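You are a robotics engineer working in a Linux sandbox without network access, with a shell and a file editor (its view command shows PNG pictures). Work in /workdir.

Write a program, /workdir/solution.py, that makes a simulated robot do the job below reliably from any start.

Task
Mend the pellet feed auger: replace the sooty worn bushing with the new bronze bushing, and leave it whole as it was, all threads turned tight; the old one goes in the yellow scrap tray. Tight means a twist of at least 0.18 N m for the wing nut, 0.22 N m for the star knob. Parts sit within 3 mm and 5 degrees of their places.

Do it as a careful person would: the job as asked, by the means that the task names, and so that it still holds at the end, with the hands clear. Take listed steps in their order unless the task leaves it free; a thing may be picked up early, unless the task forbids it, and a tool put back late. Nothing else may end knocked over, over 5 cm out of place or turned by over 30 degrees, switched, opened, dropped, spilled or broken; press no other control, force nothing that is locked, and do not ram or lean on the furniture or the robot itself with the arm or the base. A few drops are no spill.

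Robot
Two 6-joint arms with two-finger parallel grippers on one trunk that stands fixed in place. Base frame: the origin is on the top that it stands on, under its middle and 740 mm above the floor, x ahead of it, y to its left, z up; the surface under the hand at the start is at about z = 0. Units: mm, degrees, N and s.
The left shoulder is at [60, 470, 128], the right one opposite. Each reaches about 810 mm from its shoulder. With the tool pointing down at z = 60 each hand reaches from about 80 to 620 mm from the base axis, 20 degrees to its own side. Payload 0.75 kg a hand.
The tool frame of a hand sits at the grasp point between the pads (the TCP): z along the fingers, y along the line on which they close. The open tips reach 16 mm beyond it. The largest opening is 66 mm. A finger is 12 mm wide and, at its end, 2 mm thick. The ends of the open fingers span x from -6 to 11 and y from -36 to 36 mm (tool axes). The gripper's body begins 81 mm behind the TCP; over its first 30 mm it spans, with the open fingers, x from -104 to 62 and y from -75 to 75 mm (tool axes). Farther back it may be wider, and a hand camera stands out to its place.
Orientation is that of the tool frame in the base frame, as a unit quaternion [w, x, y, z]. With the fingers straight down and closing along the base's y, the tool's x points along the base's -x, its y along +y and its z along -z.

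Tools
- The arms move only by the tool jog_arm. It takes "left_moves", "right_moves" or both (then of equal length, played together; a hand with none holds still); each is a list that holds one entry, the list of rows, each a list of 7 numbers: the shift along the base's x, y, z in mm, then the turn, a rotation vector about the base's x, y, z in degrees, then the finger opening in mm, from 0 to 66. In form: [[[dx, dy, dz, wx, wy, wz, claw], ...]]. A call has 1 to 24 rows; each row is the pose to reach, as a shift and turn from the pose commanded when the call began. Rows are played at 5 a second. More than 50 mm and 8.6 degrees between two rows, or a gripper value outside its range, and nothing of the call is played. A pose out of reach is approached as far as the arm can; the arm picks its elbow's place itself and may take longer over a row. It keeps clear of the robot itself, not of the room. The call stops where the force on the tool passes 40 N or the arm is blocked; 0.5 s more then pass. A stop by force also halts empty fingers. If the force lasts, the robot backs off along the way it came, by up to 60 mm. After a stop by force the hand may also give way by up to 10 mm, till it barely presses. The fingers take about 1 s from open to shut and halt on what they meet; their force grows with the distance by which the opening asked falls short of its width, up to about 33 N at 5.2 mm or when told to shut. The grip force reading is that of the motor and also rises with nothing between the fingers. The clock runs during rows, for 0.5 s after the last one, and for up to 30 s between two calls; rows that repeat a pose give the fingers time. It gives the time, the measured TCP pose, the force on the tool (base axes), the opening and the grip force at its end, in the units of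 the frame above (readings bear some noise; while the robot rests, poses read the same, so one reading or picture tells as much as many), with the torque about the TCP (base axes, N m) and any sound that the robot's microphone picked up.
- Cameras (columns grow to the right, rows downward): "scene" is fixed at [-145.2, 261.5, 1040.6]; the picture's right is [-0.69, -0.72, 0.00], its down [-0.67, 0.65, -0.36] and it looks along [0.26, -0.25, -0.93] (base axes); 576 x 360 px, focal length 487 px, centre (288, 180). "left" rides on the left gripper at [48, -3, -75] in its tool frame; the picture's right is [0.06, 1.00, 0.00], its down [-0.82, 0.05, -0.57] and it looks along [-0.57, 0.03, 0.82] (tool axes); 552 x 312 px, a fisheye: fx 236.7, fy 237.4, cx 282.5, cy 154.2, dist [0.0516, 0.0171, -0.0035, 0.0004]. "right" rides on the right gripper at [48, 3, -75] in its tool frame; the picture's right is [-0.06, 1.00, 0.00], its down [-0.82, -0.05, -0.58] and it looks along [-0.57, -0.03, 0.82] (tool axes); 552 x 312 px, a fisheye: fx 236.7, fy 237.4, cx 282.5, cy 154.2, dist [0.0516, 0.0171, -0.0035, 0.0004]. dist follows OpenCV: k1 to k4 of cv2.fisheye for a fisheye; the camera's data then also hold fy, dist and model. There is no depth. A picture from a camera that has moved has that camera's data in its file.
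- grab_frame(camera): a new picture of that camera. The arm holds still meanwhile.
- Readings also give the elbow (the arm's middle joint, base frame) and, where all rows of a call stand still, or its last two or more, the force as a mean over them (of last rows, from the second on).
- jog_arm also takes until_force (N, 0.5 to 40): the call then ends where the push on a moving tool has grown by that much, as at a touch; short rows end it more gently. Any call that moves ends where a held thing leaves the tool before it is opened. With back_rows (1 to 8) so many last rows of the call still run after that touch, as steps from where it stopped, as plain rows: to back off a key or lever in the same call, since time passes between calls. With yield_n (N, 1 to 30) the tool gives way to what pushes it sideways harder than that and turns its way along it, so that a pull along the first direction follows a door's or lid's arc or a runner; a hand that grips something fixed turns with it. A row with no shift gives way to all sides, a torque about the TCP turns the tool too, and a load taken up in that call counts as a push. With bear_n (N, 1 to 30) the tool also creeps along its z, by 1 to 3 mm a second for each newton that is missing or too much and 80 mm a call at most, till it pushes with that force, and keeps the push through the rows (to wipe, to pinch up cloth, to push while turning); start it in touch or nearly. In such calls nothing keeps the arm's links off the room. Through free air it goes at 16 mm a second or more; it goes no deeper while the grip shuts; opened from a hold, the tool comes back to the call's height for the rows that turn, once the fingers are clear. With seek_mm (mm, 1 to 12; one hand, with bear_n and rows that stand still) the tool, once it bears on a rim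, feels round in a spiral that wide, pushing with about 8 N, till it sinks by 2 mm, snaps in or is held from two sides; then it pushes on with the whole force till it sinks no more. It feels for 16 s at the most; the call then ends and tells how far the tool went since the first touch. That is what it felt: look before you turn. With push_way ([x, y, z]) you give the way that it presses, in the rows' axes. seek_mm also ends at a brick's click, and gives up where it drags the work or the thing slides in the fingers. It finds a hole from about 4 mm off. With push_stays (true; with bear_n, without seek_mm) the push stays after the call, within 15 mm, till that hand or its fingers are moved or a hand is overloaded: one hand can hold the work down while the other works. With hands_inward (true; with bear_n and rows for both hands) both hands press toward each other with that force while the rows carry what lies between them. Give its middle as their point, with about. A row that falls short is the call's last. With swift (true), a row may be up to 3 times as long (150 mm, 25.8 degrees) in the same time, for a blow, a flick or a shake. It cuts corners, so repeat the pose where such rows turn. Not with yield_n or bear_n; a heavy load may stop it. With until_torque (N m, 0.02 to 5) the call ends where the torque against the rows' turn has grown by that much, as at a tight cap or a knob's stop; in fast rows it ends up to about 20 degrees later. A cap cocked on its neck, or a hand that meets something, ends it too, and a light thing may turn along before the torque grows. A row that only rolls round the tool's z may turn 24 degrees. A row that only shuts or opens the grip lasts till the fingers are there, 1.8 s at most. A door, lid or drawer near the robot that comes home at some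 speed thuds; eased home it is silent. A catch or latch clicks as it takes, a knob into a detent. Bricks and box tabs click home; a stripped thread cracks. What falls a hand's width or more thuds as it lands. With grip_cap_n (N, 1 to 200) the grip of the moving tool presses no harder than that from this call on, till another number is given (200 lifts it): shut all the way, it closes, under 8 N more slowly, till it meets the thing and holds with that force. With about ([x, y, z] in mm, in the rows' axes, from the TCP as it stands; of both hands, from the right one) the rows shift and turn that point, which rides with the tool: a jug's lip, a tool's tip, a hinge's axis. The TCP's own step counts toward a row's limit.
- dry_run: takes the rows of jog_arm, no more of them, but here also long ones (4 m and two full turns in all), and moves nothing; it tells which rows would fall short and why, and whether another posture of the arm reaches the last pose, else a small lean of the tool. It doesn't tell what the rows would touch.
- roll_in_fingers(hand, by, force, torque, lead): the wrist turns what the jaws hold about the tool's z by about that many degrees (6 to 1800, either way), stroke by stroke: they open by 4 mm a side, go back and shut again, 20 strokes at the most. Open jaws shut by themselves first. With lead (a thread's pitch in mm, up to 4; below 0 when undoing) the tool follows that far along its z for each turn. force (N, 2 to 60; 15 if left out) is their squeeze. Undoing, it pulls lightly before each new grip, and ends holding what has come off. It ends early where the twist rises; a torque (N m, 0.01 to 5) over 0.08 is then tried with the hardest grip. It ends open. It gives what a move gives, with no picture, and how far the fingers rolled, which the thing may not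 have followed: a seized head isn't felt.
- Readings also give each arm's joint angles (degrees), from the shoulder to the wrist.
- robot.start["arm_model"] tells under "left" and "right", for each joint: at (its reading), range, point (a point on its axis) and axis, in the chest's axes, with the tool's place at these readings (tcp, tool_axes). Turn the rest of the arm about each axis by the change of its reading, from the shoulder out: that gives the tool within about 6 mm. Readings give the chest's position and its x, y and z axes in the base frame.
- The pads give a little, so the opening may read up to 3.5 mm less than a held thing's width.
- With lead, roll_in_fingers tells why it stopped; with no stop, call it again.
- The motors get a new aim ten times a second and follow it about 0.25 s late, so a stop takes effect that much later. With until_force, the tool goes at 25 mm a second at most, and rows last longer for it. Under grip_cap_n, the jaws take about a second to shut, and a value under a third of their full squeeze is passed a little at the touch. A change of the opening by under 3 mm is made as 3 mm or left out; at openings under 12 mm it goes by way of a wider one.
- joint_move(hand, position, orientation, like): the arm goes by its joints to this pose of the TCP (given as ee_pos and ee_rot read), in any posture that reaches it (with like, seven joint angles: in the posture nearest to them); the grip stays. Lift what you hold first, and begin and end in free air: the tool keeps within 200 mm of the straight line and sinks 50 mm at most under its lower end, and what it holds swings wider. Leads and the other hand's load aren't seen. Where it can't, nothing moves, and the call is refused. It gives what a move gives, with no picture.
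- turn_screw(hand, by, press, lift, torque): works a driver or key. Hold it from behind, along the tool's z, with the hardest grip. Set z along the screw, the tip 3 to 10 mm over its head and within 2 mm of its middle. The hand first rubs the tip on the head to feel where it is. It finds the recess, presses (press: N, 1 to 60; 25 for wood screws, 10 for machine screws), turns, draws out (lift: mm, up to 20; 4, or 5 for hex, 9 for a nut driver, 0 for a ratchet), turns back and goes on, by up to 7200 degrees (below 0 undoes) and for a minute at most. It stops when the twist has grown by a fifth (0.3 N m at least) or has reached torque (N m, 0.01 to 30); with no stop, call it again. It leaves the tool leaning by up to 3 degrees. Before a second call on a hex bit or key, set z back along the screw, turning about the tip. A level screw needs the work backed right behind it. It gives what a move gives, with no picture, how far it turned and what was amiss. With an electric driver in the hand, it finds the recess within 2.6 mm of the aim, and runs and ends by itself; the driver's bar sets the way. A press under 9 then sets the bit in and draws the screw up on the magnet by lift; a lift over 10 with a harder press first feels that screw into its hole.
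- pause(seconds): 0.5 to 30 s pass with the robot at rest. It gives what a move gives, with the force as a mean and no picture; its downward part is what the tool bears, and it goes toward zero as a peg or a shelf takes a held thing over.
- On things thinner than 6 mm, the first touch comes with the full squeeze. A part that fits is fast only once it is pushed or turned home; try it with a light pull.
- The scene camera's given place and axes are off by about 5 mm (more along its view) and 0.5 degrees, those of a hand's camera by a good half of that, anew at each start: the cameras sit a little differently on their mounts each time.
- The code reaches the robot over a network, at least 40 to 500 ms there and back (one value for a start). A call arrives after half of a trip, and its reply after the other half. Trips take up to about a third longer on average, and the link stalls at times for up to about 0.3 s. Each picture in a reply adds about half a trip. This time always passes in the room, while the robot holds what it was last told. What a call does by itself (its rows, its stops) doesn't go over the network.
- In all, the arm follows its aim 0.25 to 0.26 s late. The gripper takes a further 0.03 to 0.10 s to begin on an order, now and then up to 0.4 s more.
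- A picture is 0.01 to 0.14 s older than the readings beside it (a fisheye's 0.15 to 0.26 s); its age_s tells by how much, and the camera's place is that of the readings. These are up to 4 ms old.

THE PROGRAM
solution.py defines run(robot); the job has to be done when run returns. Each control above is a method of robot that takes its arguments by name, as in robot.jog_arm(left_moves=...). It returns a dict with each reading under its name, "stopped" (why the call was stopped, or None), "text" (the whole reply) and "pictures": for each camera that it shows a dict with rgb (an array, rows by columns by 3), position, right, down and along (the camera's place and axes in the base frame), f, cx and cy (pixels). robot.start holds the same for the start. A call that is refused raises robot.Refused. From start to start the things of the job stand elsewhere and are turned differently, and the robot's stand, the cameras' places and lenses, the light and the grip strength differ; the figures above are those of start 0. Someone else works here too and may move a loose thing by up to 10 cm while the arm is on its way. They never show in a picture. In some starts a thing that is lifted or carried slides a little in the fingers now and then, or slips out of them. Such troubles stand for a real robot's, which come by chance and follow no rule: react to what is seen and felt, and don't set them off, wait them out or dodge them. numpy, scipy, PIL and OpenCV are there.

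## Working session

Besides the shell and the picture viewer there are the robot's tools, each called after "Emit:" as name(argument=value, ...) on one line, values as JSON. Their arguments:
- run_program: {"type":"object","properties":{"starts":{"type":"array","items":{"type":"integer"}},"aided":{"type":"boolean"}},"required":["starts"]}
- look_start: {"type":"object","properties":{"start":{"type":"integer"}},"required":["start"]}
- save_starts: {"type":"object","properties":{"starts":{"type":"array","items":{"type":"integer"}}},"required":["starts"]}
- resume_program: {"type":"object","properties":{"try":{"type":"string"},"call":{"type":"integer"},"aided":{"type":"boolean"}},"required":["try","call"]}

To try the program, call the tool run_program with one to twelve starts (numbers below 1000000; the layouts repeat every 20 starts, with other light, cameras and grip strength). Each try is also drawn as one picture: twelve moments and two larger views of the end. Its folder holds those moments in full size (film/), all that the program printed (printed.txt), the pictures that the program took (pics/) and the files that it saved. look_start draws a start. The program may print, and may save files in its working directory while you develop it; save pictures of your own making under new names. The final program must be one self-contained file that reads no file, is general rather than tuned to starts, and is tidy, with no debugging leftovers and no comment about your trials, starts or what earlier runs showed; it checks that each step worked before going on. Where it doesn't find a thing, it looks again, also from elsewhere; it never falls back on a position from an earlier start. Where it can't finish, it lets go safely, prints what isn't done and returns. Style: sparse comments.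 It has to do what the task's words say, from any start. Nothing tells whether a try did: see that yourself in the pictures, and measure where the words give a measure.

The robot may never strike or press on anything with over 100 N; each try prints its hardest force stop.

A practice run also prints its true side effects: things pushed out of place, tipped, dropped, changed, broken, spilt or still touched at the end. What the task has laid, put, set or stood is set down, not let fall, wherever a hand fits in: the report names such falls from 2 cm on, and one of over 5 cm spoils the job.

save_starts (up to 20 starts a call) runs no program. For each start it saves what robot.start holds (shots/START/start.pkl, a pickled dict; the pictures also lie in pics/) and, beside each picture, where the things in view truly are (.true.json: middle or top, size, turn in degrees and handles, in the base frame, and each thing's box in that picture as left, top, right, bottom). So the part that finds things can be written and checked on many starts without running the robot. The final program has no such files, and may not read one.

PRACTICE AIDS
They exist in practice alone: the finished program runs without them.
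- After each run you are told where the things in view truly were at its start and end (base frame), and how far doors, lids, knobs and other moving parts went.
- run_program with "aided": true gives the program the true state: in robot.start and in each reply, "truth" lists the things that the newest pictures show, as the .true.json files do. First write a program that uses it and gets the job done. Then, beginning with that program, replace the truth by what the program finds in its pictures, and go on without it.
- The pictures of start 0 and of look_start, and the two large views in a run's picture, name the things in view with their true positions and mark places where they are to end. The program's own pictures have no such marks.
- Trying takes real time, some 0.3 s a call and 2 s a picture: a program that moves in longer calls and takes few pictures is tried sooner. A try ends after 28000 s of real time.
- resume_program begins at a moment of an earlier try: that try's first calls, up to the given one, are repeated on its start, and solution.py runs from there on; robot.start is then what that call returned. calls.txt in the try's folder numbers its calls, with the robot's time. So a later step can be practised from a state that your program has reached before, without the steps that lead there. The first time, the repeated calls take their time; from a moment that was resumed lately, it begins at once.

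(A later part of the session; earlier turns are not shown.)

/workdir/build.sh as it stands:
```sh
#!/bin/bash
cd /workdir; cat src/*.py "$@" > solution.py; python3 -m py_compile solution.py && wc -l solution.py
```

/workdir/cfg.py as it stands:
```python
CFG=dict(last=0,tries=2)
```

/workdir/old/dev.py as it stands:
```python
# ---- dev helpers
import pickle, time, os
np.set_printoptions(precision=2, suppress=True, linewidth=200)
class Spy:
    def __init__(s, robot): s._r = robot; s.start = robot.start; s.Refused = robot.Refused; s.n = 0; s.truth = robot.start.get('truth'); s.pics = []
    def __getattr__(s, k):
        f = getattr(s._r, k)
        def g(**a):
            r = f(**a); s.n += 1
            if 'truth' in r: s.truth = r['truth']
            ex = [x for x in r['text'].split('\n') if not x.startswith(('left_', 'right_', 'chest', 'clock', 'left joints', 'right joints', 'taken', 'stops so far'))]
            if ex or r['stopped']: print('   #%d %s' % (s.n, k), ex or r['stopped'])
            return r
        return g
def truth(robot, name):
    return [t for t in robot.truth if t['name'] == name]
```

```bash
cd /workdir && cat src/60_find.py src/65_bench.py
```

```text
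def tint(view, name):
    """How much each pixel has the colour of that name, from 0 to 1, whatever the light's cast."""
    light = np.log(view.rgb.astype(np.float32) + 12)
    ratios = light[..., :2] - light[..., 1:]
    u, v = np.moveaxis(ratios - np.median(ratios[(view.lab[..., 0] > 45) & ~view.masked], 0), -1, 0)
    strength = {"red": (u - np.maximum(v, 0) - 0.15) / 0.3, "yellow": (v - 1.5 * u - 0.1) / 0.2,
                "bronze": np.minimum(u + v - 0.2, 2 * v - u) / 0.3}[name]
    return cv2.GaussianBlur(np.clip(strength, 0, 1), (0, 0), 0.8)


def morph(mask, operation, radius):
    disc = cv2.getStructuringElement(cv2.MORPH_ELLIPSE, (2 * radius + 1,) * 2)
    return cv2.morphologyEx(mask.astype(np.uint8), operation, disc) > 0


def regions(mask, least):
    count, labels, stats, _ = cv2.connectedComponentsWithStats(mask.astype(np.uint8), connectivity=4)
    return [labels == i for i in range(1, count) if stats[i, cv2.CC_STAT_AREA] >= least]


def busy(view, limit):
    """Pixels that are on an edge or dark, as no bare table is."""
    lab = cv2.GaussianBlur(view.lab, (0, 0), 0.9)
    slope = np.hypot(*(np.linalg.norm(cv2.Sobel(lab, cv2.CV_32F, i, 1 - i) / 8, axis=2) for i in (0, 1)))
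    return (slope > limit) | (lab[..., 0] < 30)


def tabletop(view):
    """Pixels of the wide plain stretches."""
    marks = sum(regions(busy(view, 1.6), 30), view.masked | (np.linalg.norm(view.lab[..., 1:], axis=2) > 30))
    wide = regions(morph(~marks, cv2.MORPH_ERODE, 3 if view.k is None else 9), 2000 if view.k is None else 800)
    return morph(sum(wide, np.zeros_like(marks)), cv2.MORPH_DILATE, 3 if view.k is None else 9)


class Table:
    """A map of the table: where it is bare, and what stands on it besides the job's things."""

    CELL, LOW, HIGH = 4.0, np.array([-40.0, -600.0]), np.array([640.0, 600.0])
    TALLEST = 270.0

    def __init__(self):
        self.grid = np.stack(np.meshgrid(*(np.arange(a, b, self.CELL) for a, b in zip(self.LOW, self.HIGH)), [0.0], indexing="ij"), -1)[:, :, 0]
        self.bare = np.zeros(self.grid.shape[:2], bool)
        self.obstacles = self.cells(24) + Z * self.TALLEST

    def index(self, P):
        i = np.clip(np.round((np.asarray(P)[..., :2] - self.LOW) / self.CELL).astype(int), 0, np.subtract(self.bare.shape, 1))
        return i[..., 0], i[..., 1]

    def cells(self, step):
        return self.grid[::int(step / self.CELL), ::int(step / self.CELL)].reshape(-1, 3)

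    def heap(self, blocked):
        """Points on the top and sides of what covers these cells: it leans back where it faces the robot, else it is sheer."""
        soft = cv2.GaussianBlur(blocked.astype(np.float32), (0, 0), 6)
        rim, (ahead, aside) = blocked & ~morph(blocked, cv2.MORPH_ERODE, 3), np.gradient(soft)
        foot = blocked & ~morph(blocked, cv2.MORPH_ERODE, 1) & (ahead > 1.2 * np.abs(aside))
        height = np.minimum(15 + 2.7 * self.CELL * cv2.distanceTransform((~foot).astype(np.uint8), cv2.DIST_L2, 5), self.TALLEST)
        layers = [(blocked, height), *((rim & (height > z), 0 * height + z) for z in np.arange(15, self.TALLEST, 30))]
        return np.vstack([(self.grid + Z * z[..., None])[::3, ::3][where[::3, ::3]] for where, z in layers])

    def assume_full(self, middle):
        """Until the table is charted, takes it for a pit with the work at its bottom."""
        cells = self.cells(16)
        height = 2 * np.linalg.norm(cells - middle, axis=1) - 160
        self.obstacles = (cells + Z * np.minimum(height, self.TALLEST)[:, None])[height > 20]

    def covered(self, points, margin):
        """The cells under these points, with a margin."""
        mask = np.zeros(self.bare.shape, bool)
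        mask[self.index(points)] = True
        return morph(morph(mask, cv2.MORPH_CLOSE, 3), cv2.MORPH_DILATE, round(margin / self.CELL))

    def chart(self, views, middle, known):
        """Maps the table from the views; known are points of the things that count apart."""
        distance, none = np.linalg.norm(self.grid - middle, axis=2), np.zeros_like(self.bare)
        plain = (morph(self.top(view, tabletop(view), 0)[0] > 0.5, cv2.MORPH_ERODE, 1) for view in views)
        bare = sum((r for mask in plain for r in regions(mask, 30) if distance[r].min() < 380), none)
        bare = morph(sum((r for r in regions(morph(bare, cv2.MORPH_OPEN, 2), 2000) if distance[r].min() < 250), none), cv2.MORPH_DILATE, 1)
        rest = ~morph(bare, cv2.MORPH_DILATE, 1) & ~self.covered(np.vstack([known, ROBOT_POINTS]), 24)
        blocked = morph(sum(regions(morph(rest, cv2.MORPH_OPEN, 9), 300), none), cv2.MORPH_CLOSE, 20)
        self.bare = morph(bare, cv2.MORPH_DILATE, 1) & ~blocked
        self.obstacles = np.vstack([ROBOT_POINTS, self.heap(cv2.dilate(blocked.astype(np.uint8), np.ones((1, 7))) > 0)])

    def top(self, view, image, z):
        """The image as it lies on the level z, and where the view shows that level."""
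        uv = view.pixels(self.grid + Z * z)
        seen = view.clear(uv)
        return view.sample(uv, image.astype(np.float32)) * seen, seen

    def stamp(self, cue, seen, half, count, yaws=range(0, 180, 6)):
        """The best places, as (score, pose), of a rectangle that holds the cue while its surround does not."""
        def mean(part):
            return np.divide(*(cv2.filter2D(a.astype(np.float32), -1, part / part.sum()) + b for a, b in ((cue, 0), (seen, 0.15))))

        n = int(norm(half) / self.CELL) + 6
        cells = np.stack(np.mgrid[-n:n + 1, -n:n + 1], -1) * self.CELL
        outs = [(np.abs(cells @ rot(Z * yaw)[:2, :2]) - half).max(-1) for yaw in yaws]
        scores = [mean(out < 0) - 1.5 * mean((out > 5) & (out < 22)) for out in outs]
        best, turn, found = np.max(scores, 0), np.argmax(scores, 0), []
        for _ in range(count):
            i = np.unravel_index(best.argmax(), best.shape)
            found.append((best[i], upright(self.grid[i], yaws[turn[i]])))
            best[np.linalg.norm(self.grid - self.grid[i], axis=2) < max(40, 0.7 * max(half))] = -1
        return [place for place in found if place[0] > 0.12]

    def spot(self, view, colour, z, half, shape):
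        """Places of a big coloured thing whose edges the view bears out, as (score, pose), the best first."""
        found = []
        for score, guess in self.stamp(*self.top(view, tint(view, colour), z), half, 3):
            T, share = fit_part(view, shape, guess, np.diag(np.square([8, 8, 3, 0.7, 0.7, 6])), (7, 5, 4, 3, 3, 2, 2, 2), step=4)
            found.append((score * share, upright(T[:3, 3] * (1, 1, 0), yaw_of(T))))
        return sorted(found, key=lambda place: -place[0])

    def blobs(self, views, points, colour, half):
        """Small things on the table, as (score, pose), apart from the things that the points stand for."""
        relief = np.zeros(self.bare.shape, np.float32)
        np.maximum.at(relief, self.index(points), points[:, 2])
        relief = cv2.dilate(cv2.morphologyEx(relief, cv2.MORPH_CLOSE, np.ones((5, 5), np.uint8)), np.ones((3, 3), np.uint8))
        cue, weight = 0, 0
        for view in views:
            marks = morph(busy(view, 3.5), cv2.MORPH_CLOSE, 2)
            top, seen = self.top(view, np.maximum(tint(view, colour), 0.4 * marks) if colour else marks, 10)
            eye = view.pose[:3, 3]
            for z in (3, *range(10, int(min(self.TALLEST, eye[2])), 10)):
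                seen &= relief[self.index(self.grid + (eye - self.grid) * max(z - 10, 0) / (eye[2] - 10))] < z
            cue, weight = cue + top * seen, weight + seen
        yaws = range(0, 180, 6) if half[0] > 2 * half[1] else (0,)
        return self.stamp(cue / np.maximum(weight, 1), weight > 0, half, 20, yaws)

    def bareness(self, p):
        return cv2.blur(self.bare.astype(np.float32), (11, 11))[self.index(p)]

    def room(self, taken):
        """A function that gives how far a place is from all that is not bare table."""
        used = np.zeros(self.bare.shape, np.uint8)
        used[self.index(taken)] = 1
        free = self.bare & (cv2.morphologyEx(used, cv2.MORPH_CLOSE, np.ones((5, 5), np.uint8)) == 0)
        distance = cv2.distanceTransform(np.pad(free, 1).astype(np.uint8), cv2.DIST_L2, 5)[1:-1, 1:-1] * self.CELL
        return lambda p: distance[self.index(p)]


class Bench:
    """What is known of the things on the table, and the moving about and looking that keeps it true."""

    HOVER = 35.0

    def __init__(self, robot):
        self.robot, self.cal, self.table = robot, Calibration(), Table()
        self.arms = [Arm(robot, name, self.cal) for name in ("left", "right")]
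        shaft = (SHAFT_TOP, 3.0), (SHAFT_THREAD, 2.4)
        self.old = Part("worn bushing", BUSHING, (0, 0, 82), shaft)
        self.new = Part("new bushing", BUSHING, (0, 0, 82), (*shaft, (SHOULDER, 0.5), (94, 0.5)), "bronze", pinned=False)
        self.plate = Part("retainer plate", PLATE, (0, 0, 106), (*shaft, (SHOULDER, 0.8), (STUD_TOP, 0.9), (STUD_THREAD, 1.0)), "red")
        self.nuts = [Part(f"{which} wing nut", NUT, (STUD * i, 0, STUD_THREAD), [(STUD_TOP, 0.7)])
                     for which, i in (("first", 1), ("second", -1))]
        self.gear = Part("drive gear", GEAR, (0, 0, SHOULDER), [(SHAFT_TOP, 0.9), (SHAFT_THREAD, 0.4)])
        self.knob = Part("star knob", KNOB, (0, 0, SHAFT_THREAD), [(SHAFT_TOP, 0.7)])
        self.parts = [self.old, self.new, self.plate, *self.nuts, self.gear, self.knob]
        self.tray, self.scene_shift = None, np.zeros(3)

    @property
    def arm(self):
        """The arm that works on the auger."""
        return self.arms[0]

    def where(self, part):
        return self.cal.auger() @ part.pose if part.pinned else part.pose

    def holder(self, part):
        return next((arm for arm in self.arms if arm.load is part), None)

    def lying(self, without=None):
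        """The parts that are in no hand and whose place is known."""
        return [p for p in self.parts if p is not without and p.pose is not None]

    def things(self, without=None):
        """Points on the auger, the tray and the parts."""
        points = [carry(self.cal.auger(), HOUSING_POINTS), *(carry(self.where(p), p.kind.points) for p in self.lying(without))]
        return np.vstack(points + ([] if self.tray is None else [carry(self.tray, TRAY_POINTS)]))

    def planner(self, arm, without=None):
        return Planner(arm, np.vstack([self.things(without), self.table.obstacles]))

    def hiders(self, arm, without=None):
        """What may hide edges, as (solids, pose)."""
        solids = [(p.kind.bulk, self.where(p)) for p in self.lying(without)]
        return solids + ([(arm.load.kind.bulk, arm.tool @ arm.grasp)] if arm.load else [])

    def check_load(self, arm):
        if arm.load and arm.opening < 2:
            part, arm.load = arm.load, None
            part.lose(arm.tool @ arm.grasp)
            raise Trouble(f"the {part.name} slipped out of the fingers")

    def go(self, arm, goal, claw=66.0):
        """Takes the hand through free air to a true pose, or to joint angles; a hand that holds something stays shut."""
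        claw = None if arm.load else claw
        q = goal if np.ndim(goal) == 1 else arm.reach(goal, spare=0.4)
        for _ in range(0 if q is None else 2):
            if arm.adrift:
                arm.resync()
            for leg in self.planner(arm).route(q, max(arm.opening, claw or 0)):
                reply = arm.travel(leg, claw)
                self.check_load(arm)
                if reply["stopped"]:
                    break
            if np.abs(arm.q - q).max() < 2.5:
                return
            arm.adrift = True
        arm.shunned.append(goal if q is None else arm.tool_at(q))
        raise Trouble("the arm finds no way to a pose")

    def home(self, arm):
        if np.abs(arm.q - Arm.HOME).max() > 3:
            self.go(arm, Arm.HOME)

    def use(self, arm):
        """Clears the other arm away, and calibrates this one before its first work."""
        self.home(self.arms[arm is self.arm])
        if not arm.calibrated and not self.calibrate(arm):
            raise Trouble(f"the {arm.name} hand cannot make out the auger")

    def glance(self, arm, target, distance, floor, turn=0.0):
        """Takes the hand, no lower than floor, to where its camera looks down on the target; tells whether it can."""
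        hands, costs = [], []
        for lean in (20, 5, 35, -10, -25, -40):
            for aside in (0, 25, -25, 55, -55, 90, -90):
                hand = hand_pose((0, 0, 0), heading(target - arm.shoulder) + arm.side * (turn + aside), lean)
                hand[:3, 3] = target - carry(hand, arm.lens[:3, 3] + rot(-Y * 18) @ Z * distance)
                hands.append(raised(hand, max(0, floor - hand[2, 3])))
                costs.append(abs(lean - 15) / 25 + abs(aside) / 60)
        found = self.planner(arm).cheapest(np.array(hands), costs, (66.0, 0, False))
        if found:
            self.go(arm, hands[found[0][1]])
        return bool(found)

    def see_auger(self, arm, wide=False):
        view, to_auger = arm.look(), inv(self.cal.auger())
        plated = self.plate.pinned and self.plate.pose[2, 3] < self.plate.seat[2, 3] + 3
        shape = HOUSING + [SEATED_PLATE] * int(plated)
        others = [(solids, to_auger @ T) for solids, T in self.hiders(arm, self.plate if plated else None)]
        if wide and arm.opening > 60:
            arm.fit_fingers(view)
        view.fits = arm.fit_auger(view, shape, others, wide)
        if wide and plated and not view.fits:
            for _, T in self.table.spot(view, *AUGER_MARK)[:1]:
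                T = rolled(T, 180 * (T[:3, 0] @ self.cal.auger()[:3, 0] < 0))
                view.fits = arm.fit_auger(view, shape, others, wide, inv(T) @ view.pose)
        return view

    def calibrate(self, arm):
        """Looks at the auger from several sides; tells whether it is there."""
        good = 0
        for n, turn in enumerate((60, 0, -60, 120, 20, -100, 80)):
            if self.glance(arm, self.cal.auger()[:3, 3] + Z * 100, *((215, 225) if good else (250, 255)), turn):
                good += self.see_auger(arm, wide=True).fits
            if good >= 4 or (n >= 2 and not good):
                break
        arm.calibrated = good >= 2
        return arm.calibrated

    def scene(self):
        for arm in self.arms:
            self.home(arm)
        view = View(self.robot.grab_frame(camera="scene")["pictures"]["scene"])
        view.pose = pose(p=self.scene_shift) @ view.read
        return view

    def overview(self, arm):
        """Pictures of the table from high above."""
        self.home(self.arms[arm is self.arm])
        return [self.see_auger(arm) if arm.calibrated else arm.look()
                for x, y in ((230, -140), (180, 60), (330, 60), (180, 300), (330, 420))
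                if self.glance(arm, np.array([x, y * arm.side, 0.0]), 420, 305)]

    def sweeps(self, near, views=None):
        """Ever wider looks for something, each a list of views."""
        if views:
            yield views
        arm = next((arm for arm in self.arms if arm.load), self.arm)
        if near is not None:
            self.use(arm)
            for turn in (0, 80):
                yield [arm.look()] if self.glance(arm, near * (1, 1, 0), 330, 200, turn) else []
        yield [self.scene(), *self.overview(arm)]
        self.use(self.arms[arm is self.arm])
        yield self.overview(self.arms[arm is self.arm])

    def find_auger(self, views):
        """Tries the likeliest places of the auger until a hand's camera bears one out."""
        found = [(score, T, view) for view in views for score, T in self.table.spot(view, *AUGER_MARK)]
        for _, T, view in sorted(found, key=lambda place: -place[0])[:2]:
            self.cal.suppose(T)
            self.table.assume_full(T[:3, 3])
            self.arms.sort(key=lambda arm: norm(arm.shoulder - T[:3, 3]))
            self.home(self.arms[1])
            if self.calibrate(self.arm):
                self.scene_shift += (self.cal.auger()[:3, 3] - T[:3, 3]) * (view.k is None)
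                return True
        self.table = Table()
        return False

    def find_tray(self, views=None):
        for views in self.sweeps(None if views else self.tray[:3, 3], views):
            found = [(score + 0.1 * (view.k is not None), T) for view in views
                     for score, T in self.table.spot(view, *TRAY_MARK) if score > 0.25]
            if found:
                self.tray = max(found, key=lambda place: place[0])[1]
                return
        raise Trouble("the yellow tray is not to be found")

    def see_tray(self, arm):
        """Corrects the tray's place from just above it, or seeks it if it has gone."""
        view = arm.look()
        T, share = fit_part(view, TRAY, slide_into_place(view, TRAY, self.tray, 24), np.diag(np.square([6, 6, 2, 0.3, 0.3, 4])),
                            (9, 7, 5, 4, 3, 2, 2), self.hiders(arm), step=3)
        if share < 0.55:
            self.find_tray()
            raise Trouble("the tray is not where it was")
        self.tray = upright(T[:3, 3] * (1, 1, 0), yaw_of(T))

    def survey(self):
        scene = self.scene()
        if not (self.arm.calibrated or self.find_auger([scene]) or any(self.find_auger(self.overview(arm)) for arm in list(self.arms))):
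            raise Trouble("the auger is not to be found")
        scene.pose = pose(p=self.scene_shift) @ scene.read
        views = [scene, *self.overview(self.arm)]
        self.find_tray(views)
        self.table.chart(views, self.cal.auger()[:3, 3], self.things())
        self.search(self.new, views)

    def match(self, view, part, guesses, spread, camera=None, others=()):
        """Fits the part's edges from each guess; gives the best pose and its share of edges met."""
        fits = [fit_part(view, part.kind.edges, guess, np.diag(np.square(spread)), (7, 5, 4, 3, 2, 2), others, camera) for guess in guesses]
        return max(fits, key=lambda fit: fit[1])

    def see_part(self, arm, part, guesses=None, view=None, least=0.55):
        """Corrects the part's pose from a close look; tells whether it is there."""
        view = view or (self.see_auger(arm) if part.pinned else arm.look())
        turns = {NUT: range(-75, 91, 15), KNOB: range(-24, 25, 12), GEAR: (-5, 0, 5)}.get(part.kind, (0,))
        guesses = [rolled(T, turn) for T in guesses or [self.where(part)] for turn in (turns if tilt_of(T) < 30 else (0,))]
        spread = [0.7, 0.7, 2, 0.3, 0.3, 6] if part.pinned else [2, 2, 1.5, 0.01, 0.01, 6]
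        if not part.pinned:
            guesses += [slide_into_place(view, part.kind.edges, T, 24) for T in guesses]
        T, share = self.match(view, part, guesses, spread, others=[(HOUSING, self.cal.auger()), *self.hiders(arm, part)])
        if share < least:
            return False
        local = inv(self.cal.auger()) @ T
        part.pose = upright((*part.seat[:2, 3], local[2, 3]), yaw_of(local)) if part.pinned else T
        return True

    def see_load(self, arm, view=None):
        """Finds how the part sits in the fingers, also where it has slid or swung in them."""
        view, part = view or arm.look(), arm.load
        self.check_load(arm)
        spread = [1.5, 0.3, 1.5, 0.7, 2, 5 if part.kind is NUT else 2]
        guesses = [rolled(arm.grasp, turn) for turn in ((0, -22, 22) if part.kind is NUT else (0,))]
        T, share = self.match(view, part, guesses, spread, arm.mount())
        if share < 0.7:
            pads = pose(p=Z * PADS)
            guesses = [pads @ pose(rot(Y * tip), (x, 0, z)) @ inv(pads) @ guess for guess in guesses
                       for x in (-4, 0, 4) for z in (0, 4) for tip in (-9, 0, 9)]
            T, share = max((T, share + 0.1), self.match(view, part, guesses, spread, arm.mount()), key=lambda fit: fit[1])
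        if share > 0.6:
            arm.grasp = T
        return view

    def blobs(self, part, views):
        """Where, within the hands' working area, the views show something that may be the part; the likeliest first."""
        def likelihood(score, p):
            near = self.cal.auger()[:3, 3] if part.last_seen is None else part.last_seen
            return score * (0.3 + self.table.bareness(p)) / (1 + (norm((p - near)[:2]) / 200) ** 2)

        points, high = np.vstack([self.things(part), self.table.obstacles]), part.kind.high
        found = self.table.blobs(views, points, part.colour, high[:2] if part.kind is PLATE else high[[0, 0]])
        found.sort(key=lambda blob: -likelihood(blob[0], blob[1][:3, 3]))
        return [T for _, T in found if 10 < T[0, 3] < 500 and abs(T[1, 3]) < 560]

    def rests(self, kind, T):
        """All the ways in which a part may lie there."""
        return [rolled(T, yaw) @ kind.laid(tilt, spin) for tilt, spin in kind.rests
                for yaw in {0: (0,), 180: range(0, kind.period, 15)}.get(tilt, range(0, 360, 15))]

    def inspect(self, part, blob, further=1):
        """Looks closely at something on the table, and at so many things beside it; tells whether that is the part."""
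        for arm, distance in ((arm, distance) for arm in self.arms for distance in (150, 210) if not arm.load):
            if norm(blob[:3, 3] - arm.shoulder) > 760:
                continue
            self.use(arm)
            if self.glance(arm, blob[:3, 3] + Z * 10, distance, 80):
                view = arm.look()
                seen = self.blobs(part, [view])
                here, beside = ([T for T in seen if low <= norm(T[:3, 3] - blob[:3, 3]) < high] for low, high in ((0, 35), (35, 140)))
                return (self.see_part(arm, part, self.rests(part.kind, (here + [blob])[0]), view, 0.7)
                        or any(self.inspect(part, T, 0) for T in beside[:further]))
        return False

    def on_pin(self, part):
        """Looks whether a part that was let go over its pin has come to rest on it."""
        seat = self.cal.auger() @ part.seat
        if part.last_seen is None or norm((part.last_seen - seat[:3, 3])[:2]) > 15:
            return False
        self.use(self.arm)
        if not self.glance(self.arm, seat[:3, 3] + Z * 20, 160, SHAFT_TOP + 55, 45):
            return False
        part.pinned, part.pose = True, part.seat
        heights = (part.kind.travel,) if part.kind.pitch else (0, *(gate - seat[2, 3] for gate, _ in part.gates[1:]))
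        if not self.see_part(self.arm, part, [raised(seat, height) for height in heights]):
            part.pinned, part.pose = False, None
        return part.pinned

    def search(self, part, views=None):
        """Finds a part whose place is not known."""
        if part.pose is not None or self.holder(part) or self.on_pin(part):
            return
        tried = []
        for views in self.sweeps(part.last_seen, views):
            fresh = [T for T in self.blobs(part, views) if sum(norm(T[:3, 3] - p) < 25 for p in tried) < 2] if views else []
            for blob in fresh[:3]:
                tried.append(blob[:3, 3])
                if self.inspect(part, blob):
                    return
        raise Trouble(f"the {part.name} is not to be found")
```

```bash
cd /workdir && cat src/70_job.py src/80_run.py; cat tr.sh ed.py
```

```text
class Pin:
    """Where a pin may be, beside its supposed place, judged by where a part has passed or caught on it."""

    GRID = np.mgrid[-6:6.1:0.3, -6:6.1:0.3].transpose(1, 2, 0)

    def __init__(self):
        self.chance = (1 + (self.GRID ** 2).sum(2) / 6) ** -2.5

    def note(self, offset, play, passed):
        within = 1 / (1 + (np.linalg.norm(self.GRID - offset, axis=2) / (play + (0.8 if passed else 0.4))) ** 6)
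        self.chance *= 0.03 + within if passed else 1 - 0.9 * within

    def likeliest(self):
        return self.GRID.reshape(-1, 2)[cv2.GaussianBlur(self.chance, (0, 0), 2).argmax()]


class Job(Bench):
    """The steps of the repair. Each goes on from however the things then are, so it can be tried again."""

    TIGHT = 0.55  # read at the wrist, whose own friction is in it

    def steps(self):
        stack = [self.plate, *self.nuts, self.gear, self.knob]
        return [("find the auger, the tray and the new bushing", self.survey, ()),
                *((f"take off the {part.name}", self.take_off, (part,)) for part in stack[::-1]),
                ("put the worn bushing in the tray", self.scrap, ()),
                *((f"fit the {part.name}", self.fit, (part,)) for part in (self.new, *stack)),
                ("clear the hands", self.withdraw, ())]

    def spots(self, part, tilt=0.0, near=None):
        """Free places on the table for the part, tilted so far."""
        room, cells = self.table.room(self.things(part)), self.table.cells(20)
        near = self.cal.auger()[:3, 3] + (30, 190 * self.arm.side, 0) if near is None else near
        half, end = (20, 50) if part.kind is PLATE else (part.kind.high[0], 0)
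        tall = self.table.obstacles[self.table.obstacles[:, 2] > 160] * (1, 1, 0)
        cells = cells[room(cells) > half + 25]
        costs = [norm(p - near) / 120 + (130 - np.linalg.norm(tall - p, axis=1).min(initial=130)) / 30 for p in cells]
        poses = np.reshape([upright(p, yaw) for p in cells for yaw in range(0, 360, 30)], (-1, 4, 4))
        free = room(carry_all(poses, np.outer((-end, 0, end), X))).min(1) - half
        costs = np.repeat(costs, 12) + np.maximum(0, 50 - free) / 12
        best = [i for i in np.argsort(costs) if free[i] > 25][:2400]
        return Places(costs[best], poses[best] @ part.kind.laid(tilt), self.HOVER)

    def seats(self, part):
        seat, rise = self.cal.auger() @ part.seat, part.top + 12 - part.seat[2, 3]
        turns = np.arange(0, 360, 180 if part.kind is PLATE else 15)
        return Places(3.0 * (part.kind in (GEAR, PLATE)) * (turns > 0), np.array([rolled(seat, turn) for turn in turns]), max(self.HOVER, rise))

    def in_tray(self):
        poses = np.array([upright((x, y, TRAY_FLOOR), yaw) for x in range(-36, 37, 12) for y in range(-20, 21, 10) for yaw in range(0, 360, 15)])
        return Places(np.linalg.norm(poses[:, :2, 3], axis=1) / 40, self.tray @ poses @ BUSHING.laid(self.old.tilt()), self.HOVER + 10)

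    def rise(self, part):
        """How far a part must rise to be clear of its pin or of the things around it."""
        return max(self.HOVER, part.top + 10 - part.pose[2, 3]) if part.pinned else self.HOVER

    def hold(self, arm, part, places):
        return self.planner(arm, part).hold(part.kind, self.where(part), self.rise(part), places)

    def close_on(self, arm, part):
        """Shuts the fingers on the part; tells whether they have it."""
        arm.grip(0)
        return abs(arm.opening - part.kind.grip(part.pose)[1]) < 5

    def pick(self, arm, part, places):
        """Grips the part so that it can go to one of the places, and lifts it clear."""
        self.use(arm)
        kind = part.kind
        for _ in range(3):
            source, hold, rise = self.where(part), self.hold(arm, part, places), self.rise(part)
            if hold is None:
                raise Trouble(f"no way to grip the {part.name}")
            self.go(arm, raised(source @ hold, rise), kind.grip(source)[2])
            if rise > self.HOVER + 5:
                arm.move(raised(source @ hold, self.HOVER))
            if not self.see_part(arm, part) and not part.pinned:
                part.lose(source)
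                raise Trouble(f"the {part.name} is not where it was")
            moved = gap(self.where(part), source)
            if kind.period == 15 and part.tilt() < 30:
                hold = rolled(np.eye(4), -moved[5]) @ hold
            elif abs(moved[5]) > 12:
                continue
            break
        goal = self.where(part) @ hold
        if norm(moved[:2]) > 2.5:
            arm.move(raised(goal, self.HOVER - 8))
        arm.approach(goal)
        if not self.close_on(arm, part):
            if not part.pinned:
                part.lose(source)
            raise Trouble(f"the fingers missed the {part.name}")
        self.lift(arm, part)

    def lift(self, arm, part):
        grasp, rise = inv(arm.tool) @ self.where(part), self.rise(part)
        grasp[1, 3] = -grasp[1, 2] * part.kind.grip(part.pose)[0]
        arm.load, arm.grasp = part, grasp
        part.lifted_at, part.pose, part.pinned = part.tilt(), None, False
        arm.move(raised(arm.tool, rise), 8)
        self.check_load(arm)
        self.see_load(arm)

    def hover(self, arm, places):
        """Takes the held part to just above the best of the places, which it gives."""
        place = self.planner(arm).place_for_load(places)
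        if place is None:
            raise Trouble(f"no place for the {arm.load.name}")
        self.go(arm, raised(place @ inv(arm.grasp), places.rise))
        return place

    def set_down(self, arm, places):
        part, place = arm.load, self.hover(arm, places)
        self.see_load(arm)
        goal = place @ inv(arm.grasp)
        arm.move(raised(goal, 7), 8)
        for depth in (2, 4.5, 7, 9.5):
            self.check_load(arm)
            if arm.adrift:
                break
            arm.move(raised(goal, -depth), 3)
            if arm.tool[2, 3] - goal[2, 3] + depth > 1.5:
                break
        self.check_load(arm)
        off = gap(arm.tool @ arm.grasp, place)
        if off[2] > 8:
            self.table.bare &= np.linalg.norm(self.table.grid - place[:3, 3], axis=2) > 40
            raise Trouble(f"something is in the way of the {part.name}")
        arm.load, part.pose = None, nudge(place, off * (1, 1, 0, 0, 0, 1))
        self.let_go(arm)
        if not self.see_part(arm, part):
            part.lose(place)
            raise Trouble(f"the {part.name} does not stand where it was put")

    def let_go(self, arm):
        arm.release()
        arm.move(raised(arm.tool, self.HOVER), 10)

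    def relay(self, part, places, arms):
        """An arm and spots to which it can take the part as it lies, so that one of the arms gets it to the places."""
        spots = self.spots(part, part.tilt(), np.array([230.0, 0, 0]))
        middles = carry_all(spots.poses, [Z * part.kind.grip(part.pose)[0]])[:, 0]
        for second in arms:
            planner, untried, good = self.planner(second, part), np.ones(len(middles), bool), []
            while untried.any() and len(good) < 24:
                distance = np.linalg.norm(middles - middles[untried.argmax()], axis=1)
                untried &= distance > 45
                here = np.flatnonzero(distance < 1)
                if part.kind.period == 15 and part.tilt() % 179 < 1:
                    good += list(here) * (planner.hold(part.kind, spots.poses[here[0]], spots.rise, places) is not None)
                else:
                    good += [i for i in here if planner.hold(part.kind, spots.poses[i], spots.rise, places) is not None]
            good = Places(spots.costs[good], spots.poses[good], spots.rise)
            for first in self.arms:
                if self.hold(first, part, good) is not None:
                    return first, good
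        raise Trouble(f"no hand can bring the {part.name} to its place")

    def fetch(self, part, places, arms):
        """Gets the part into one of these arms' hands so that it can go to one of the places; rights it on the way."""
        arm = self.holder(part)
        if arm in arms and self.planner(arm).place_for_load(places) is not None:
            return arm
        if arm:
            self.put_aside(arm)
        self.search(part)
        if part.pinned and part.kind.pitch:
            self.unscrew(self.arm, part, places)
            return self.arm
        for _ in range(6):
            goals, hands = places, arms
            if part.tilt() > tilt_of(places.poses[0]) + 30:
                goals, hands = self.spots(part, 90 * (part.tilt() > 150), part.pose[:3, 3]), self.arms
            arm = next((arm for arm in hands if self.hold(arm, part, goals) is not None), None)
            if arm is None:
                arm, goals = self.relay(part, goals, hands)
            self.pick(arm, part, goals)
            if goals is places:
                return arm
            self.set_down(arm, goals)
        raise Trouble(f"the {part.name} cannot be set upright")

    def put_aside(self, arm):
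        """Sets the held part down, upright if the hand can."""
        part = arm.load
        near = None if arm is self.arm else arm.tool[:3, 3] * (1, 1, 0)
        for tilt in (0, part.tilt(), 90):
            spots = self.spots(part, tilt, near)
            if self.planner(arm).place_for_load(spots) is not None:
                break
        self.set_down(arm, spots)

    def regrip(self, arm, part, end, start, stop):
        """Opens, rolls from start to stop (degrees from the pose end) and shuts again."""
        n = max(1, int(np.ceil(abs(stop - start) / 23)))
        goals = [raised(rolled(end, start + (stop - start) * t), hump(lean_of(end), t)) for t in np.arange(n + 1) / n]
        arm.follow(goals, STROKE_OPEN, learn=0.4)
        arm.arrive(goals[-1], 1.5, 1.2)
        if not self.close_on(arm, part):
            raise Trouble(f"the fingers lost the {part.name}")

    def stroke(self, arm, end, start, stop, rise, step, aside=np.eye(4), **options):
        """Rolls the shut hand, which is aside of the pose end, from start to stop while it rises; gives how far it got."""
        n, before = max(1, int(np.ceil(abs(stop - start) / step))), arm.q[5]
        goals = [raised(rolled(end, start + (stop - start) * t), rise * t) @ aside for t in np.arange(1, n + 1) / n]
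        reply = arm.follow(goals, eager=0, **options)
        return abs(arm.q[5] - before), reply["stopped"]

    def comes_off(self, arm):
        """Pulls lightly at the gripped part."""
        before = arm.tool
        for pull in (5, 8):
            arm.move(raised(before, pull), 3)
            if arm.tool[2, 3] - before[2, 3] > pull / 2 + 1:
                return True
            if arm.tool[2, 3] - before[2, 3] < 1.2:
                break
        arm.move(before, 4, eager=0)
        return False

    def unscrew(self, arm, part, places):
        """Undoes a nut or knob and lifts it off."""
        self.use(arm)
        kind, height, opening = part.kind, max(0, part.pose[2, 3] - part.seat[2, 3]), part.kind.grip(part.pose)[2]
        hold = self.planner(arm, part).hold(kind, self.cal.auger() @ part.seat, self.HOVER, places, strokes=True)
        if hold is None:
            raise Trouble(f"no way to turn the {part.name}")

        def end():
            return raised(self.cal.auger() @ part.seat @ hold, min(height, kind.travel))

        def first_roll():
            return 183 - (183 - yaw_of(hold) + yaw_of(part.pose)) % kind.period

        self.go(arm, raised(rolled(end(), first_roll()), self.HOVER), opening)
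        if not self.see_part(arm, part) and not self.see_part(arm, part):
            part.lose(end())
            raise Trouble(f"the {part.name} is not to be seen")
        if abs(part.pose[2, 3] - part.seat[2, 3] - height) > 2.5:
            height = max(0, part.pose[2, 3] - part.seat[2, 3])
        start = first_roll()
        goal = raised(rolled(end(), start), lean_of(hold) / 10 * abs(np.sin(np.radians(start))))
        self.go(arm, raised(goal, self.HOVER - 5), opening)
        arm.approach(goal)
        if not self.close_on(arm, part):
            raise Trouble(f"the fingers missed the {part.name}")
        for _ in range(24):
            gain = kind.pitch * start / 360
            _, stopped = self.stroke(arm, end(), start, 0, min(gain, max(0, kind.travel - height)), 20)
            height += gain
            part.pose = upright(part.seat[:3, 3] + Z * min(height, kind.travel), yaw_of(hold))
            if height > kind.travel - 0.8 * kind.pitch and self.comes_off(arm):
                part.pose = rolled(inv(self.cal.auger()) @ arm.tool @ inv(hold), yaw_of(hold))
                return self.lift(arm, part)
            if stopped:
                raise Trouble(f"the {part.name} does not turn")
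            start = 180
            self.regrip(arm, part, end(), 0, start)
        raise Trouble(f"the {part.name} does not come off")

    def insert(self, arm, part):
        """Lowers the held part onto its pin, trying again nearby where it catches; gives the hand's pose there."""
        kind = part.kind
        seat = self.planner(arm).place_for_load(self.seats(part))
        if seat is None:
            raise Trouble(f"no way to bring the {part.name} to its seat")
        yaw, bottom = yaw_of(inv(self.cal.auger()) @ seat), part.seat[2, 3] + kind.travel

        def hand(z, offset=(0, 0), twist=0.0):
            return self.cal.auger() @ upright((*(part.seat[:2, 3] + offset), z), yaw + twist) @ inv(arm.grasp)

        def foot():
            self.check_load(arm)
            return (inv(self.cal.auger()) @ arm.tool @ arm.grasp)[:3, 3] - (*part.seat[:2, 3], 0)

        self.go(arm, hand(part.top + 12))
        self.see_load(arm, self.see_auger(arm))
        pin, twist, drift = Pin(), 0.0, np.zeros(2)
        for gate, play in part.gates:
            for n in range(12):
                offset = pin.likeliest()
                if n and kind is PLATE and gate <= STUD_TOP:
                    twist = (0, 1.2, -1.2, 0, 2.4, -2.4)[n % 6]
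                if n or gate == part.top or play < 1:
                    arm.move(hand(gate + 4, offset, twist), 5)
                    arm.settle(hand(gate + 4, offset, twist), 0.5, 2.0, tries=1 + (gate == part.top))
                    self.check_load(arm)
                arm.move(hand(gate - 5.5, offset - drift, twist), 2.5)
                passed = foot()[2] < gate - 2.8
                pin.note(foot()[:2], play, passed)
                if passed:
                    break
                drift = np.clip(drift + 0.7 * (foot()[:2] - offset), -2.5, 2.5)
                arm.move(raised(arm.tool, 5), 5)
                before = arm.grasp
                if n % 2:
                    self.see_load(arm)
                if norm(gap(arm.grasp, before)[:3]) > 1.2:
                    pin = Pin()
            else:
                raise Trouble(f"the {part.name} does not go on")
        offset = pin.likeliest()
        arm.move(hand(bottom - 2, offset, twist), 3)
        if foot()[2] > bottom + 3:
            raise Trouble(f"the {part.name} does not go down")
        arm.load, part.pinned, part.pose = None, True, upright((*part.seat[:2, 3], bottom), yaw)
        return hand(bottom, offset, twist)

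    def screw_on(self, arm, part, top):
        """Turns a nut or knob from the thread's start until it is tight."""
        kind, turned, roll = part.kind, 0.0, 0.0
        turns = kind.travel / kind.pitch
        aside = pose(p=Z * PADS - carry(arm.grasp, Z * (kind.pinch + lean_of(top) / 15)))
        # The pads of a leaning hand rub up and down on the part, most at the ends of a stroke.
        rub = np.sin(np.radians(lean_of(top))) * kind.width / 35

        def tight():
            return arm.twist >= self.TIGHT + rub * abs(np.cos(np.radians(roll)))

        for _ in range(20):
            end = raised(top @ inv(aside), -min(kind.travel, kind.pitch * turned / 360) - 0.5)
            if turned:
                self.regrip(arm, part, end, roll, 0)
            roll, stopped = self.stroke(arm, end, 0, 180, -kind.pitch / 2, 8 if turned > (turns - 1.2) * 360 else 20,
                                        np.eye(4) if turned else aside, until_torque=0.15 + rub)
            for _ in range(40 if stopped else 0):
                if roll > 176 or tight():
                    break
                before = arm.q[5]
                arm.send([np.r_[0, 0, 0, arm.tool[:3, 2] * 6]])
                roll += abs(arm.q[5] - before)
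            turned += roll
            part.pose = upright(part.seat[:3, 3] + Z * max(0, kind.travel - kind.pitch * turned / 360), yaw_of(part.pose) - roll)
            if tight():
                break
        if not tight() or turned < (turns - 1.5) * 360:
            raise Trouble(f"the {part.name} does not run down its thread")

    def take_off(self, part):
        self.search(part)
        if part.pinned:
            (self.unscrew if part.kind.pitch else self.pick)(self.arm, part, self.spots(part))
        if self.arm.load:
            self.put_aside(self.arm)

    def scrap(self):
        self.search(self.old)
        if self.old.pose is None or (np.abs(inv(self.tray) @ self.where(self.old))[:3, 3] > (60, 45, 35)).any():
            arm = self.fetch(self.old, self.in_tray(), self.arms)
            self.hover(arm, self.in_tray())
            self.see_tray(arm)
            self.set_down(arm, self.in_tray())

    def fit(self, part):
        arm = self.fetch(part, self.seats(part), [self.arm])
        top = self.insert(arm, part)
        if part.kind.pitch:
            self.screw_on(arm, part, top)
        self.let_go(arm)
        if self.see_part(arm, part) and part.pose[2, 3] > part.seat[2, 3] + 3:
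            raise Trouble(f"the {part.name} stands above its seat")
        self.back_off()

    def back_off(self):
        """Lets go of what is fast, and takes each hand straight up out of the work."""
        for arm in self.arms:
            if not arm.load and arm.claw < 1:
                arm.release()
            planner = self.planner(arm)
            for _ in range(6):
                up = arm.reach(raised(arm.tool, 20), spare=0.4)
                if up is None or planner.room_at(arm.q, arm.opening) > 10:
                    break
                arm.move(raised(arm.tool, 20), 10)
                self.check_load(arm)

    def withdraw(self):
        for arm in self.arms:
            if arm.load:
                self.put_aside(arm)
            self.home(arm)

    def attempt(self, step, arguments=(), tries=8):
        """Runs a step, and again after each mishap; gives the last mishap if it never gets through."""
        trouble = None
        for arm in self.arms:
            arm.shunned = []
        for _ in range(tries):
            try:
                if trouble:
                    self.back_off()
                step(*arguments)
                return None
            except (Trouble, self.robot.Refused) as mishap:
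                trouble = mishap
                print(f"Mishap: {mishap}.")
        return trouble


def run(robot):
    job = Job(robot)
    steps = job.steps()
    for i, (_, step, arguments) in enumerate(steps):
        trouble = job.attempt(step, arguments)
        if trouble:
            job.attempt(job.back_off, tries=2)
            job.attempt(job.withdraw, tries=3)
            print(f"Giving up, as {trouble}. Not done:", "; ".join(what for what, _, _ in steps[i:]) + ".")
            return
    print("The auger is mended and the worn bushing is in the tray.")
#!/bin/bash
# tr.sh run [pattern]: short trace
f=$(ls -d /workdir/runs/$1*/trace.txt | head -1)
grep -v -e '    mv' -e 'shut .* nut 12' -e 'shut star knob 29' -e 'auger True 0.[89]' -e 'auger True 1' -e ' twist ' $f | sed 's/  */ /g; s/\[ /[/g; s/ \]/]/g; s/\.0\([],]\)/\1/g' | cut -c1-${2:-170}
def sub(f, a, b):
    p='/workdir/'+('src/' if f[0].isdigit() else '')+f
    s=open(p).read(); assert s.count(a)>=1,(f,a); open(p,'w').write(s.replace(a,b))
def between(f, a, b, new):
    p='/workdir/'+('src/' if f[0].isdigit() else '')+f
    s=open(p).read(); i=s.index(a); j=s.index(b,i+1) if b else len(s); open(p,'w').write(s[:i]+new+s[j:])
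```

```bash
cd /workdir && echo "CFG=dict(tries=5)" > cfg.py && ./build.sh dev.py
```

```text
1953 solution.py
```

Emit:
run_program(starts=[105,111,117,114,119,101], aided=true)

```text
start 105: the program ran to its end; ended at 978 s after 594 calls; force stops 0; side effects: none; picture: runs/037_start105/film.png
truly, at the start (base frame, mm): new bronze bushing middle [117.0, 107.0, 12.0], turned 124.0 degrees; retainer plate middle [285.0, 110.0, 111.0], turned -90.0 degrees; drive gear middle [285.0, 110.0, 143.0], turned -90.0 degrees; wing nut middle [285.0, 165.0, 126.0], turned -90.0 degrees; wing nut middle [285.0, 55.0, 126.0], turned -90.0 degrees; star knob middle [285.0, 110.0, 164.0], turned -90.0 degrees; yellow scrap tray inside top [231.0, -97.0, 4.0], turned 95.0 degrees; leaflet middle [549.0, 212.0, 133.0], turned -79.0 degrees
truly, at the end (base frame, mm): retainer plate middle [285.0, 111.0, 111.0], turned -90.0 degrees; drive gear middle [285.0, 111.0, 143.0], turned -90.0 degrees; wing nut middle [285.0, 165.0, 126.0], turned -70.0 degrees; wing nut middle [285.0, 55.0, 126.0], turned -90.0 degrees; star knob middle [285.0, 110.0, 164.0], turned 61.0 degrees; sooty worn bushing middle [228.0, -59.0, 16.0], turned -130.0 degrees; yellow scrap tray inside top [231.0, -97.0, 4.0], turned 95.0 degrees; leaflet middle [549.0, 212.0, 133.0], turned -79.0 degrees
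593 978s DONE
real 603 s, cpu 48 s

start 111: the program ran to its end; ended at 1121 s after 698 calls; force stops 0; side effects: none; picture: runs/037_start111/film.png
truly, at the start (base frame, mm): new bronze bushing middle [157.0, -35.0, 12.0], turned -12.0 degrees; retainer plate middle [185.0, 110.0, 111.0], turned -90.0 degrees; drive gear middle [185.0, 110.0, 143.0], turned -90.0 degrees; wing nut middle [185.0, 165.0, 126.0], turned -90.0 degrees; wing nut middle [185.0, 55.0, 126.0], turned -90.0 degrees; star knob middle [185.0, 110.0, 164.0], turned -90.0 degrees; yellow scrap tray inside top [180.0, -180.0, 4.0], turned -90.0 degrees; leaflet middle [448.0, 233.0, 133.0], turned -106.0 degrees; yellow scrap tray middle [180.0, -180.0, 13.0], turned -90.0 degrees
truly, at the end (base frame, mm): retainer plate middle [184.0, 111.0, 111.0], turned -90.0 degrees; drive gear middle [185.0, 110.0, 143.0], turned -90.0 degrees; wing nut middle [185.0, 165.0, 126.0], turned -104.0 degrees; wing nut middle [185.0, 55.0, 126.0], turned -81.0 degrees; star knob middle [185.0, 110.0, 164.0], turned -28.0 degrees; sooty worn bushing middle [178.0, -168.0, 16.0], turned 30.0 degrees; yellow scrap tray inside top [180.0, -180.0, 4.0], turned -90.0 degrees; leaflet middle [448.0, 233.0, 133.0], turned -106.0 degrees
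318 513s MISHAP 7 the new bushing is not where it was
348 564s MISHAP 7 the fingers are held up
697 1121s DONE
real 732 s, cpu 78 s

start 117: the program ran to its end; ended at 1425 s after 847 calls; force stops 1, the hardest at 40 N; side effects: none; picture: runs/037_start117/film.png
truly, at the start (base frame, mm): new bronze bushing middle [281.0, -33.0, 12.0], turned -115.0 degrees; retainer plate middle [185.0, 110.0, 111.0], turned -90.0 degrees; drive gear middle [185.0, 110.0, 143.0], turned -90.0 degrees; wing nut middle [185.0, 165.0, 126.0], turned -90.0 degrees; wing nut middle [185.0, 55.0, 126.0], turned -90.0 degrees; star knob middle [185.0, 110.0, 164.0], turned -90.0 degrees; yellow scrap tray inside top [180.0, -180.0, 4.0], turned -90.0 degrees; leaflet middle [429.0, 119.0, 133.0], turned -90.0 degrees; yellow scrap tray middle [180.0, -180.0, 13.0], turned -90.0 degrees
truly, at the end (base frame, mm): retainer plate middle [185.0, 109.0, 111.0], turned -90.0 degrees; drive gear middle [185.0, 110.0, 143.0], turned 90.0 degrees; wing nut middle [185.0, 165.0, 126.0], turned -92.0 degrees; wing nut middle [185.0, 55.0, 126.0], turned 76.0 degrees; star knob middle [185.0, 110.0, 164.0], turned -153.0 degrees; sooty worn bushing middle [180.0, -181.0, 16.0], turned 50.0 degrees; yellow scrap tray inside top [180.0, -180.0, 4.0], turned -90.0 degrees; enamel mug middle [550.0, 690.0, 40.0], turned 50.0 degrees; leaflet middle [429.0, 119.0, 133.0], turned -90.0 degrees
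135 249s MISHAP 0 the new bushing is not to be found
651 1130s MISHAP 11 the drive gear is not where it was
693 1198s MISHAP 11 the arm finds no way to a pose
846 1424s DONE
real 916 s, cpu 156 s

start 114: the program ran to its end; ended at 1307 s after 789 calls; force stops 0; side effects: none; picture: runs/037_start114/film.png
truly, at the start (base frame, mm): new bronze bushing middle [129.0, 98.0, 12.0], turned -89.0 degrees; retainer plate middle [235.0, 60.0, 111.0], turned -90.0 degrees; drive gear middle [235.0, 60.0, 143.0], turned -90.0 degrees; wing nut middle [235.0, 115.0, 126.0], turned -90.0 degrees; wing nut middle [235.0, 5.0, 126.0], turned -90.0 degrees; star knob middle [235.0, 60.0, 164.0], turned -90.0 degrees; yellow scrap tray inside top [166.0, -105.0, 4.0], turned -121.0 degrees; leaflet middle [434.0, 33.0, 133.0], turned -106.0 degrees
truly, at the end (base frame, mm): retainer plate middle [235.0, 61.0, 111.0], turned -90.0 degrees; drive gear middle [235.0, 59.0, 143.0], turned 0.0 degrees; wing nut middle [235.0, 115.0, 126.0], turned -87.0 degrees; wing nut middle [235.0, 5.0, 126.0], turned -111.0 degrees; star knob middle [235.0, 60.0, 164.0], turned -116.0 degrees; sooty worn bushing middle [185.0, -100.0, 16.0], turned -135.0 degrees; yellow scrap tray inside top [166.0, -105.0, 4.0], turned -121.0 degrees; enamel mug middle [600.0, 640.0, 40.0], turned 50.0 degrees
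465 739s MISHAP 7 the new bushing does not go on
671 1103s MISHAP 11 the drive gear is not where it was
788 1307s DONE
real 792 s, cpu 55 s

start 119: the program ran to its end; ended at 1126 s after 618 calls; force stops 0; side effects: none; picture: runs/037_start119/film.png
truly, at the start (base frame, mm): new bronze bushing middle [297.0, 37.0, 12.0], turned -171.0 degrees; retainer plate middle [185.0, 110.0, 111.0], turned -90.0 degrees; drive gear middle [185.0, 110.0, 143.0], turned -90.0 degrees; wing nut middle [185.0, 165.0, 126.0], turned -90.0 degrees; wing nut middle [185.0, 55.0, 126.0], turned -90.0 degrees; star knob middle [185.0, 110.0, 164.0], turned -90.0 degrees; yellow scrap tray inside top [180.0, -180.0, 4.0], turned -90.0 degrees; leaflet middle [469.0, 21.0, 133.0], turned -101.0 degrees; yellow scrap tray middle [180.0, -180.0, 13.0], turned -90.0 degrees
truly, at the end (base frame, mm): retainer plate middle [185.0, 110.0, 111.0], turned -90.0 degrees; drive gear middle [184.0, 110.0, 143.0], turned -90.0 degrees; wing nut middle [185.0, 165.0, 126.0], turned 90.0 degrees; wing nut middle [185.0, 55.0, 126.0], turned 80.0 degrees; star knob middle [185.0, 110.0, 164.0], turned 43.0 degrees; sooty worn bushing middle [181.0, -155.0, 16.0], turned 37.0 degrees; yellow scrap tray inside top [180.0, -180.0, 4.0], turned -90.0 degrees; enamel mug middle [550.0, 690.0, 40.0], turned 50.0 degrees
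617 1125s DONE
real 670 s, cpu 49 s

start 101: the program ran to its end; ended at 1080 s after 625 calls; force stops 0; side effects: none; picture: runs/037_start101/film.png
truly, at the start (base frame, mm): new bronze bushing middle [286.0, -25.0, 12.0], turned 1.0 degrees; retainer plate middle [115.0, -110.0, 111.0], turned 90.0 degrees; drive gear middle [115.0, -110.0, 143.0], turned 90.0 degrees; wing nut middle [115.0, -165.0, 126.0], turned 90.0 degrees; wing nut middle [115.0, -55.0, 126.0], turned 90.0 degrees; star knob middle [115.0, -110.0, 164.0], turned 90.0 degrees; yellow scrap tray inside top [120.0, 180.0, 4.0], turned 90.0 degrees
truly, at the end (base frame, mm): new bronze bushing middle [115.0, -110.0, 94.0], turned -80.0 degrees; retainer plate middle [115.0, -111.0, 111.0], turned -89.0 degrees; drive gear middle [115.0, -110.0, 143.0], turned 90.0 degrees; wing nut middle [115.0, -165.0, 126.0], turned 91.0 degrees; wing nut middle [115.0, -55.0, 126.0], turned 128.0 degrees; star knob middle [411.0, -198.0, 14.0], turned -68.0 degrees; sooty worn bushing middle [120.0, 179.0, 16.0], turned 23.0 degrees; yellow scrap tray inside top [120.0, 180.0, 4.0], turned 90.0 degrees; leaflet middle [-210.0, -82.0, 133.0], turned 82.0 degrees
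346 573s MISHAP 8 the retainer plate is not where it was
598 985s MISHAP 12 the fingers lost the star knob
608 997s MISHAP 12 the star knob is not to be seen
623 1018s MISHAP 12 no hand can bring the star knob to its place
624 1050s MISHAP 12 no hand can bring the star knob to its place
624 1050s FAILED 12 fit the star knob Trouble('gave up')
real 774 s, cpu 151 s
```

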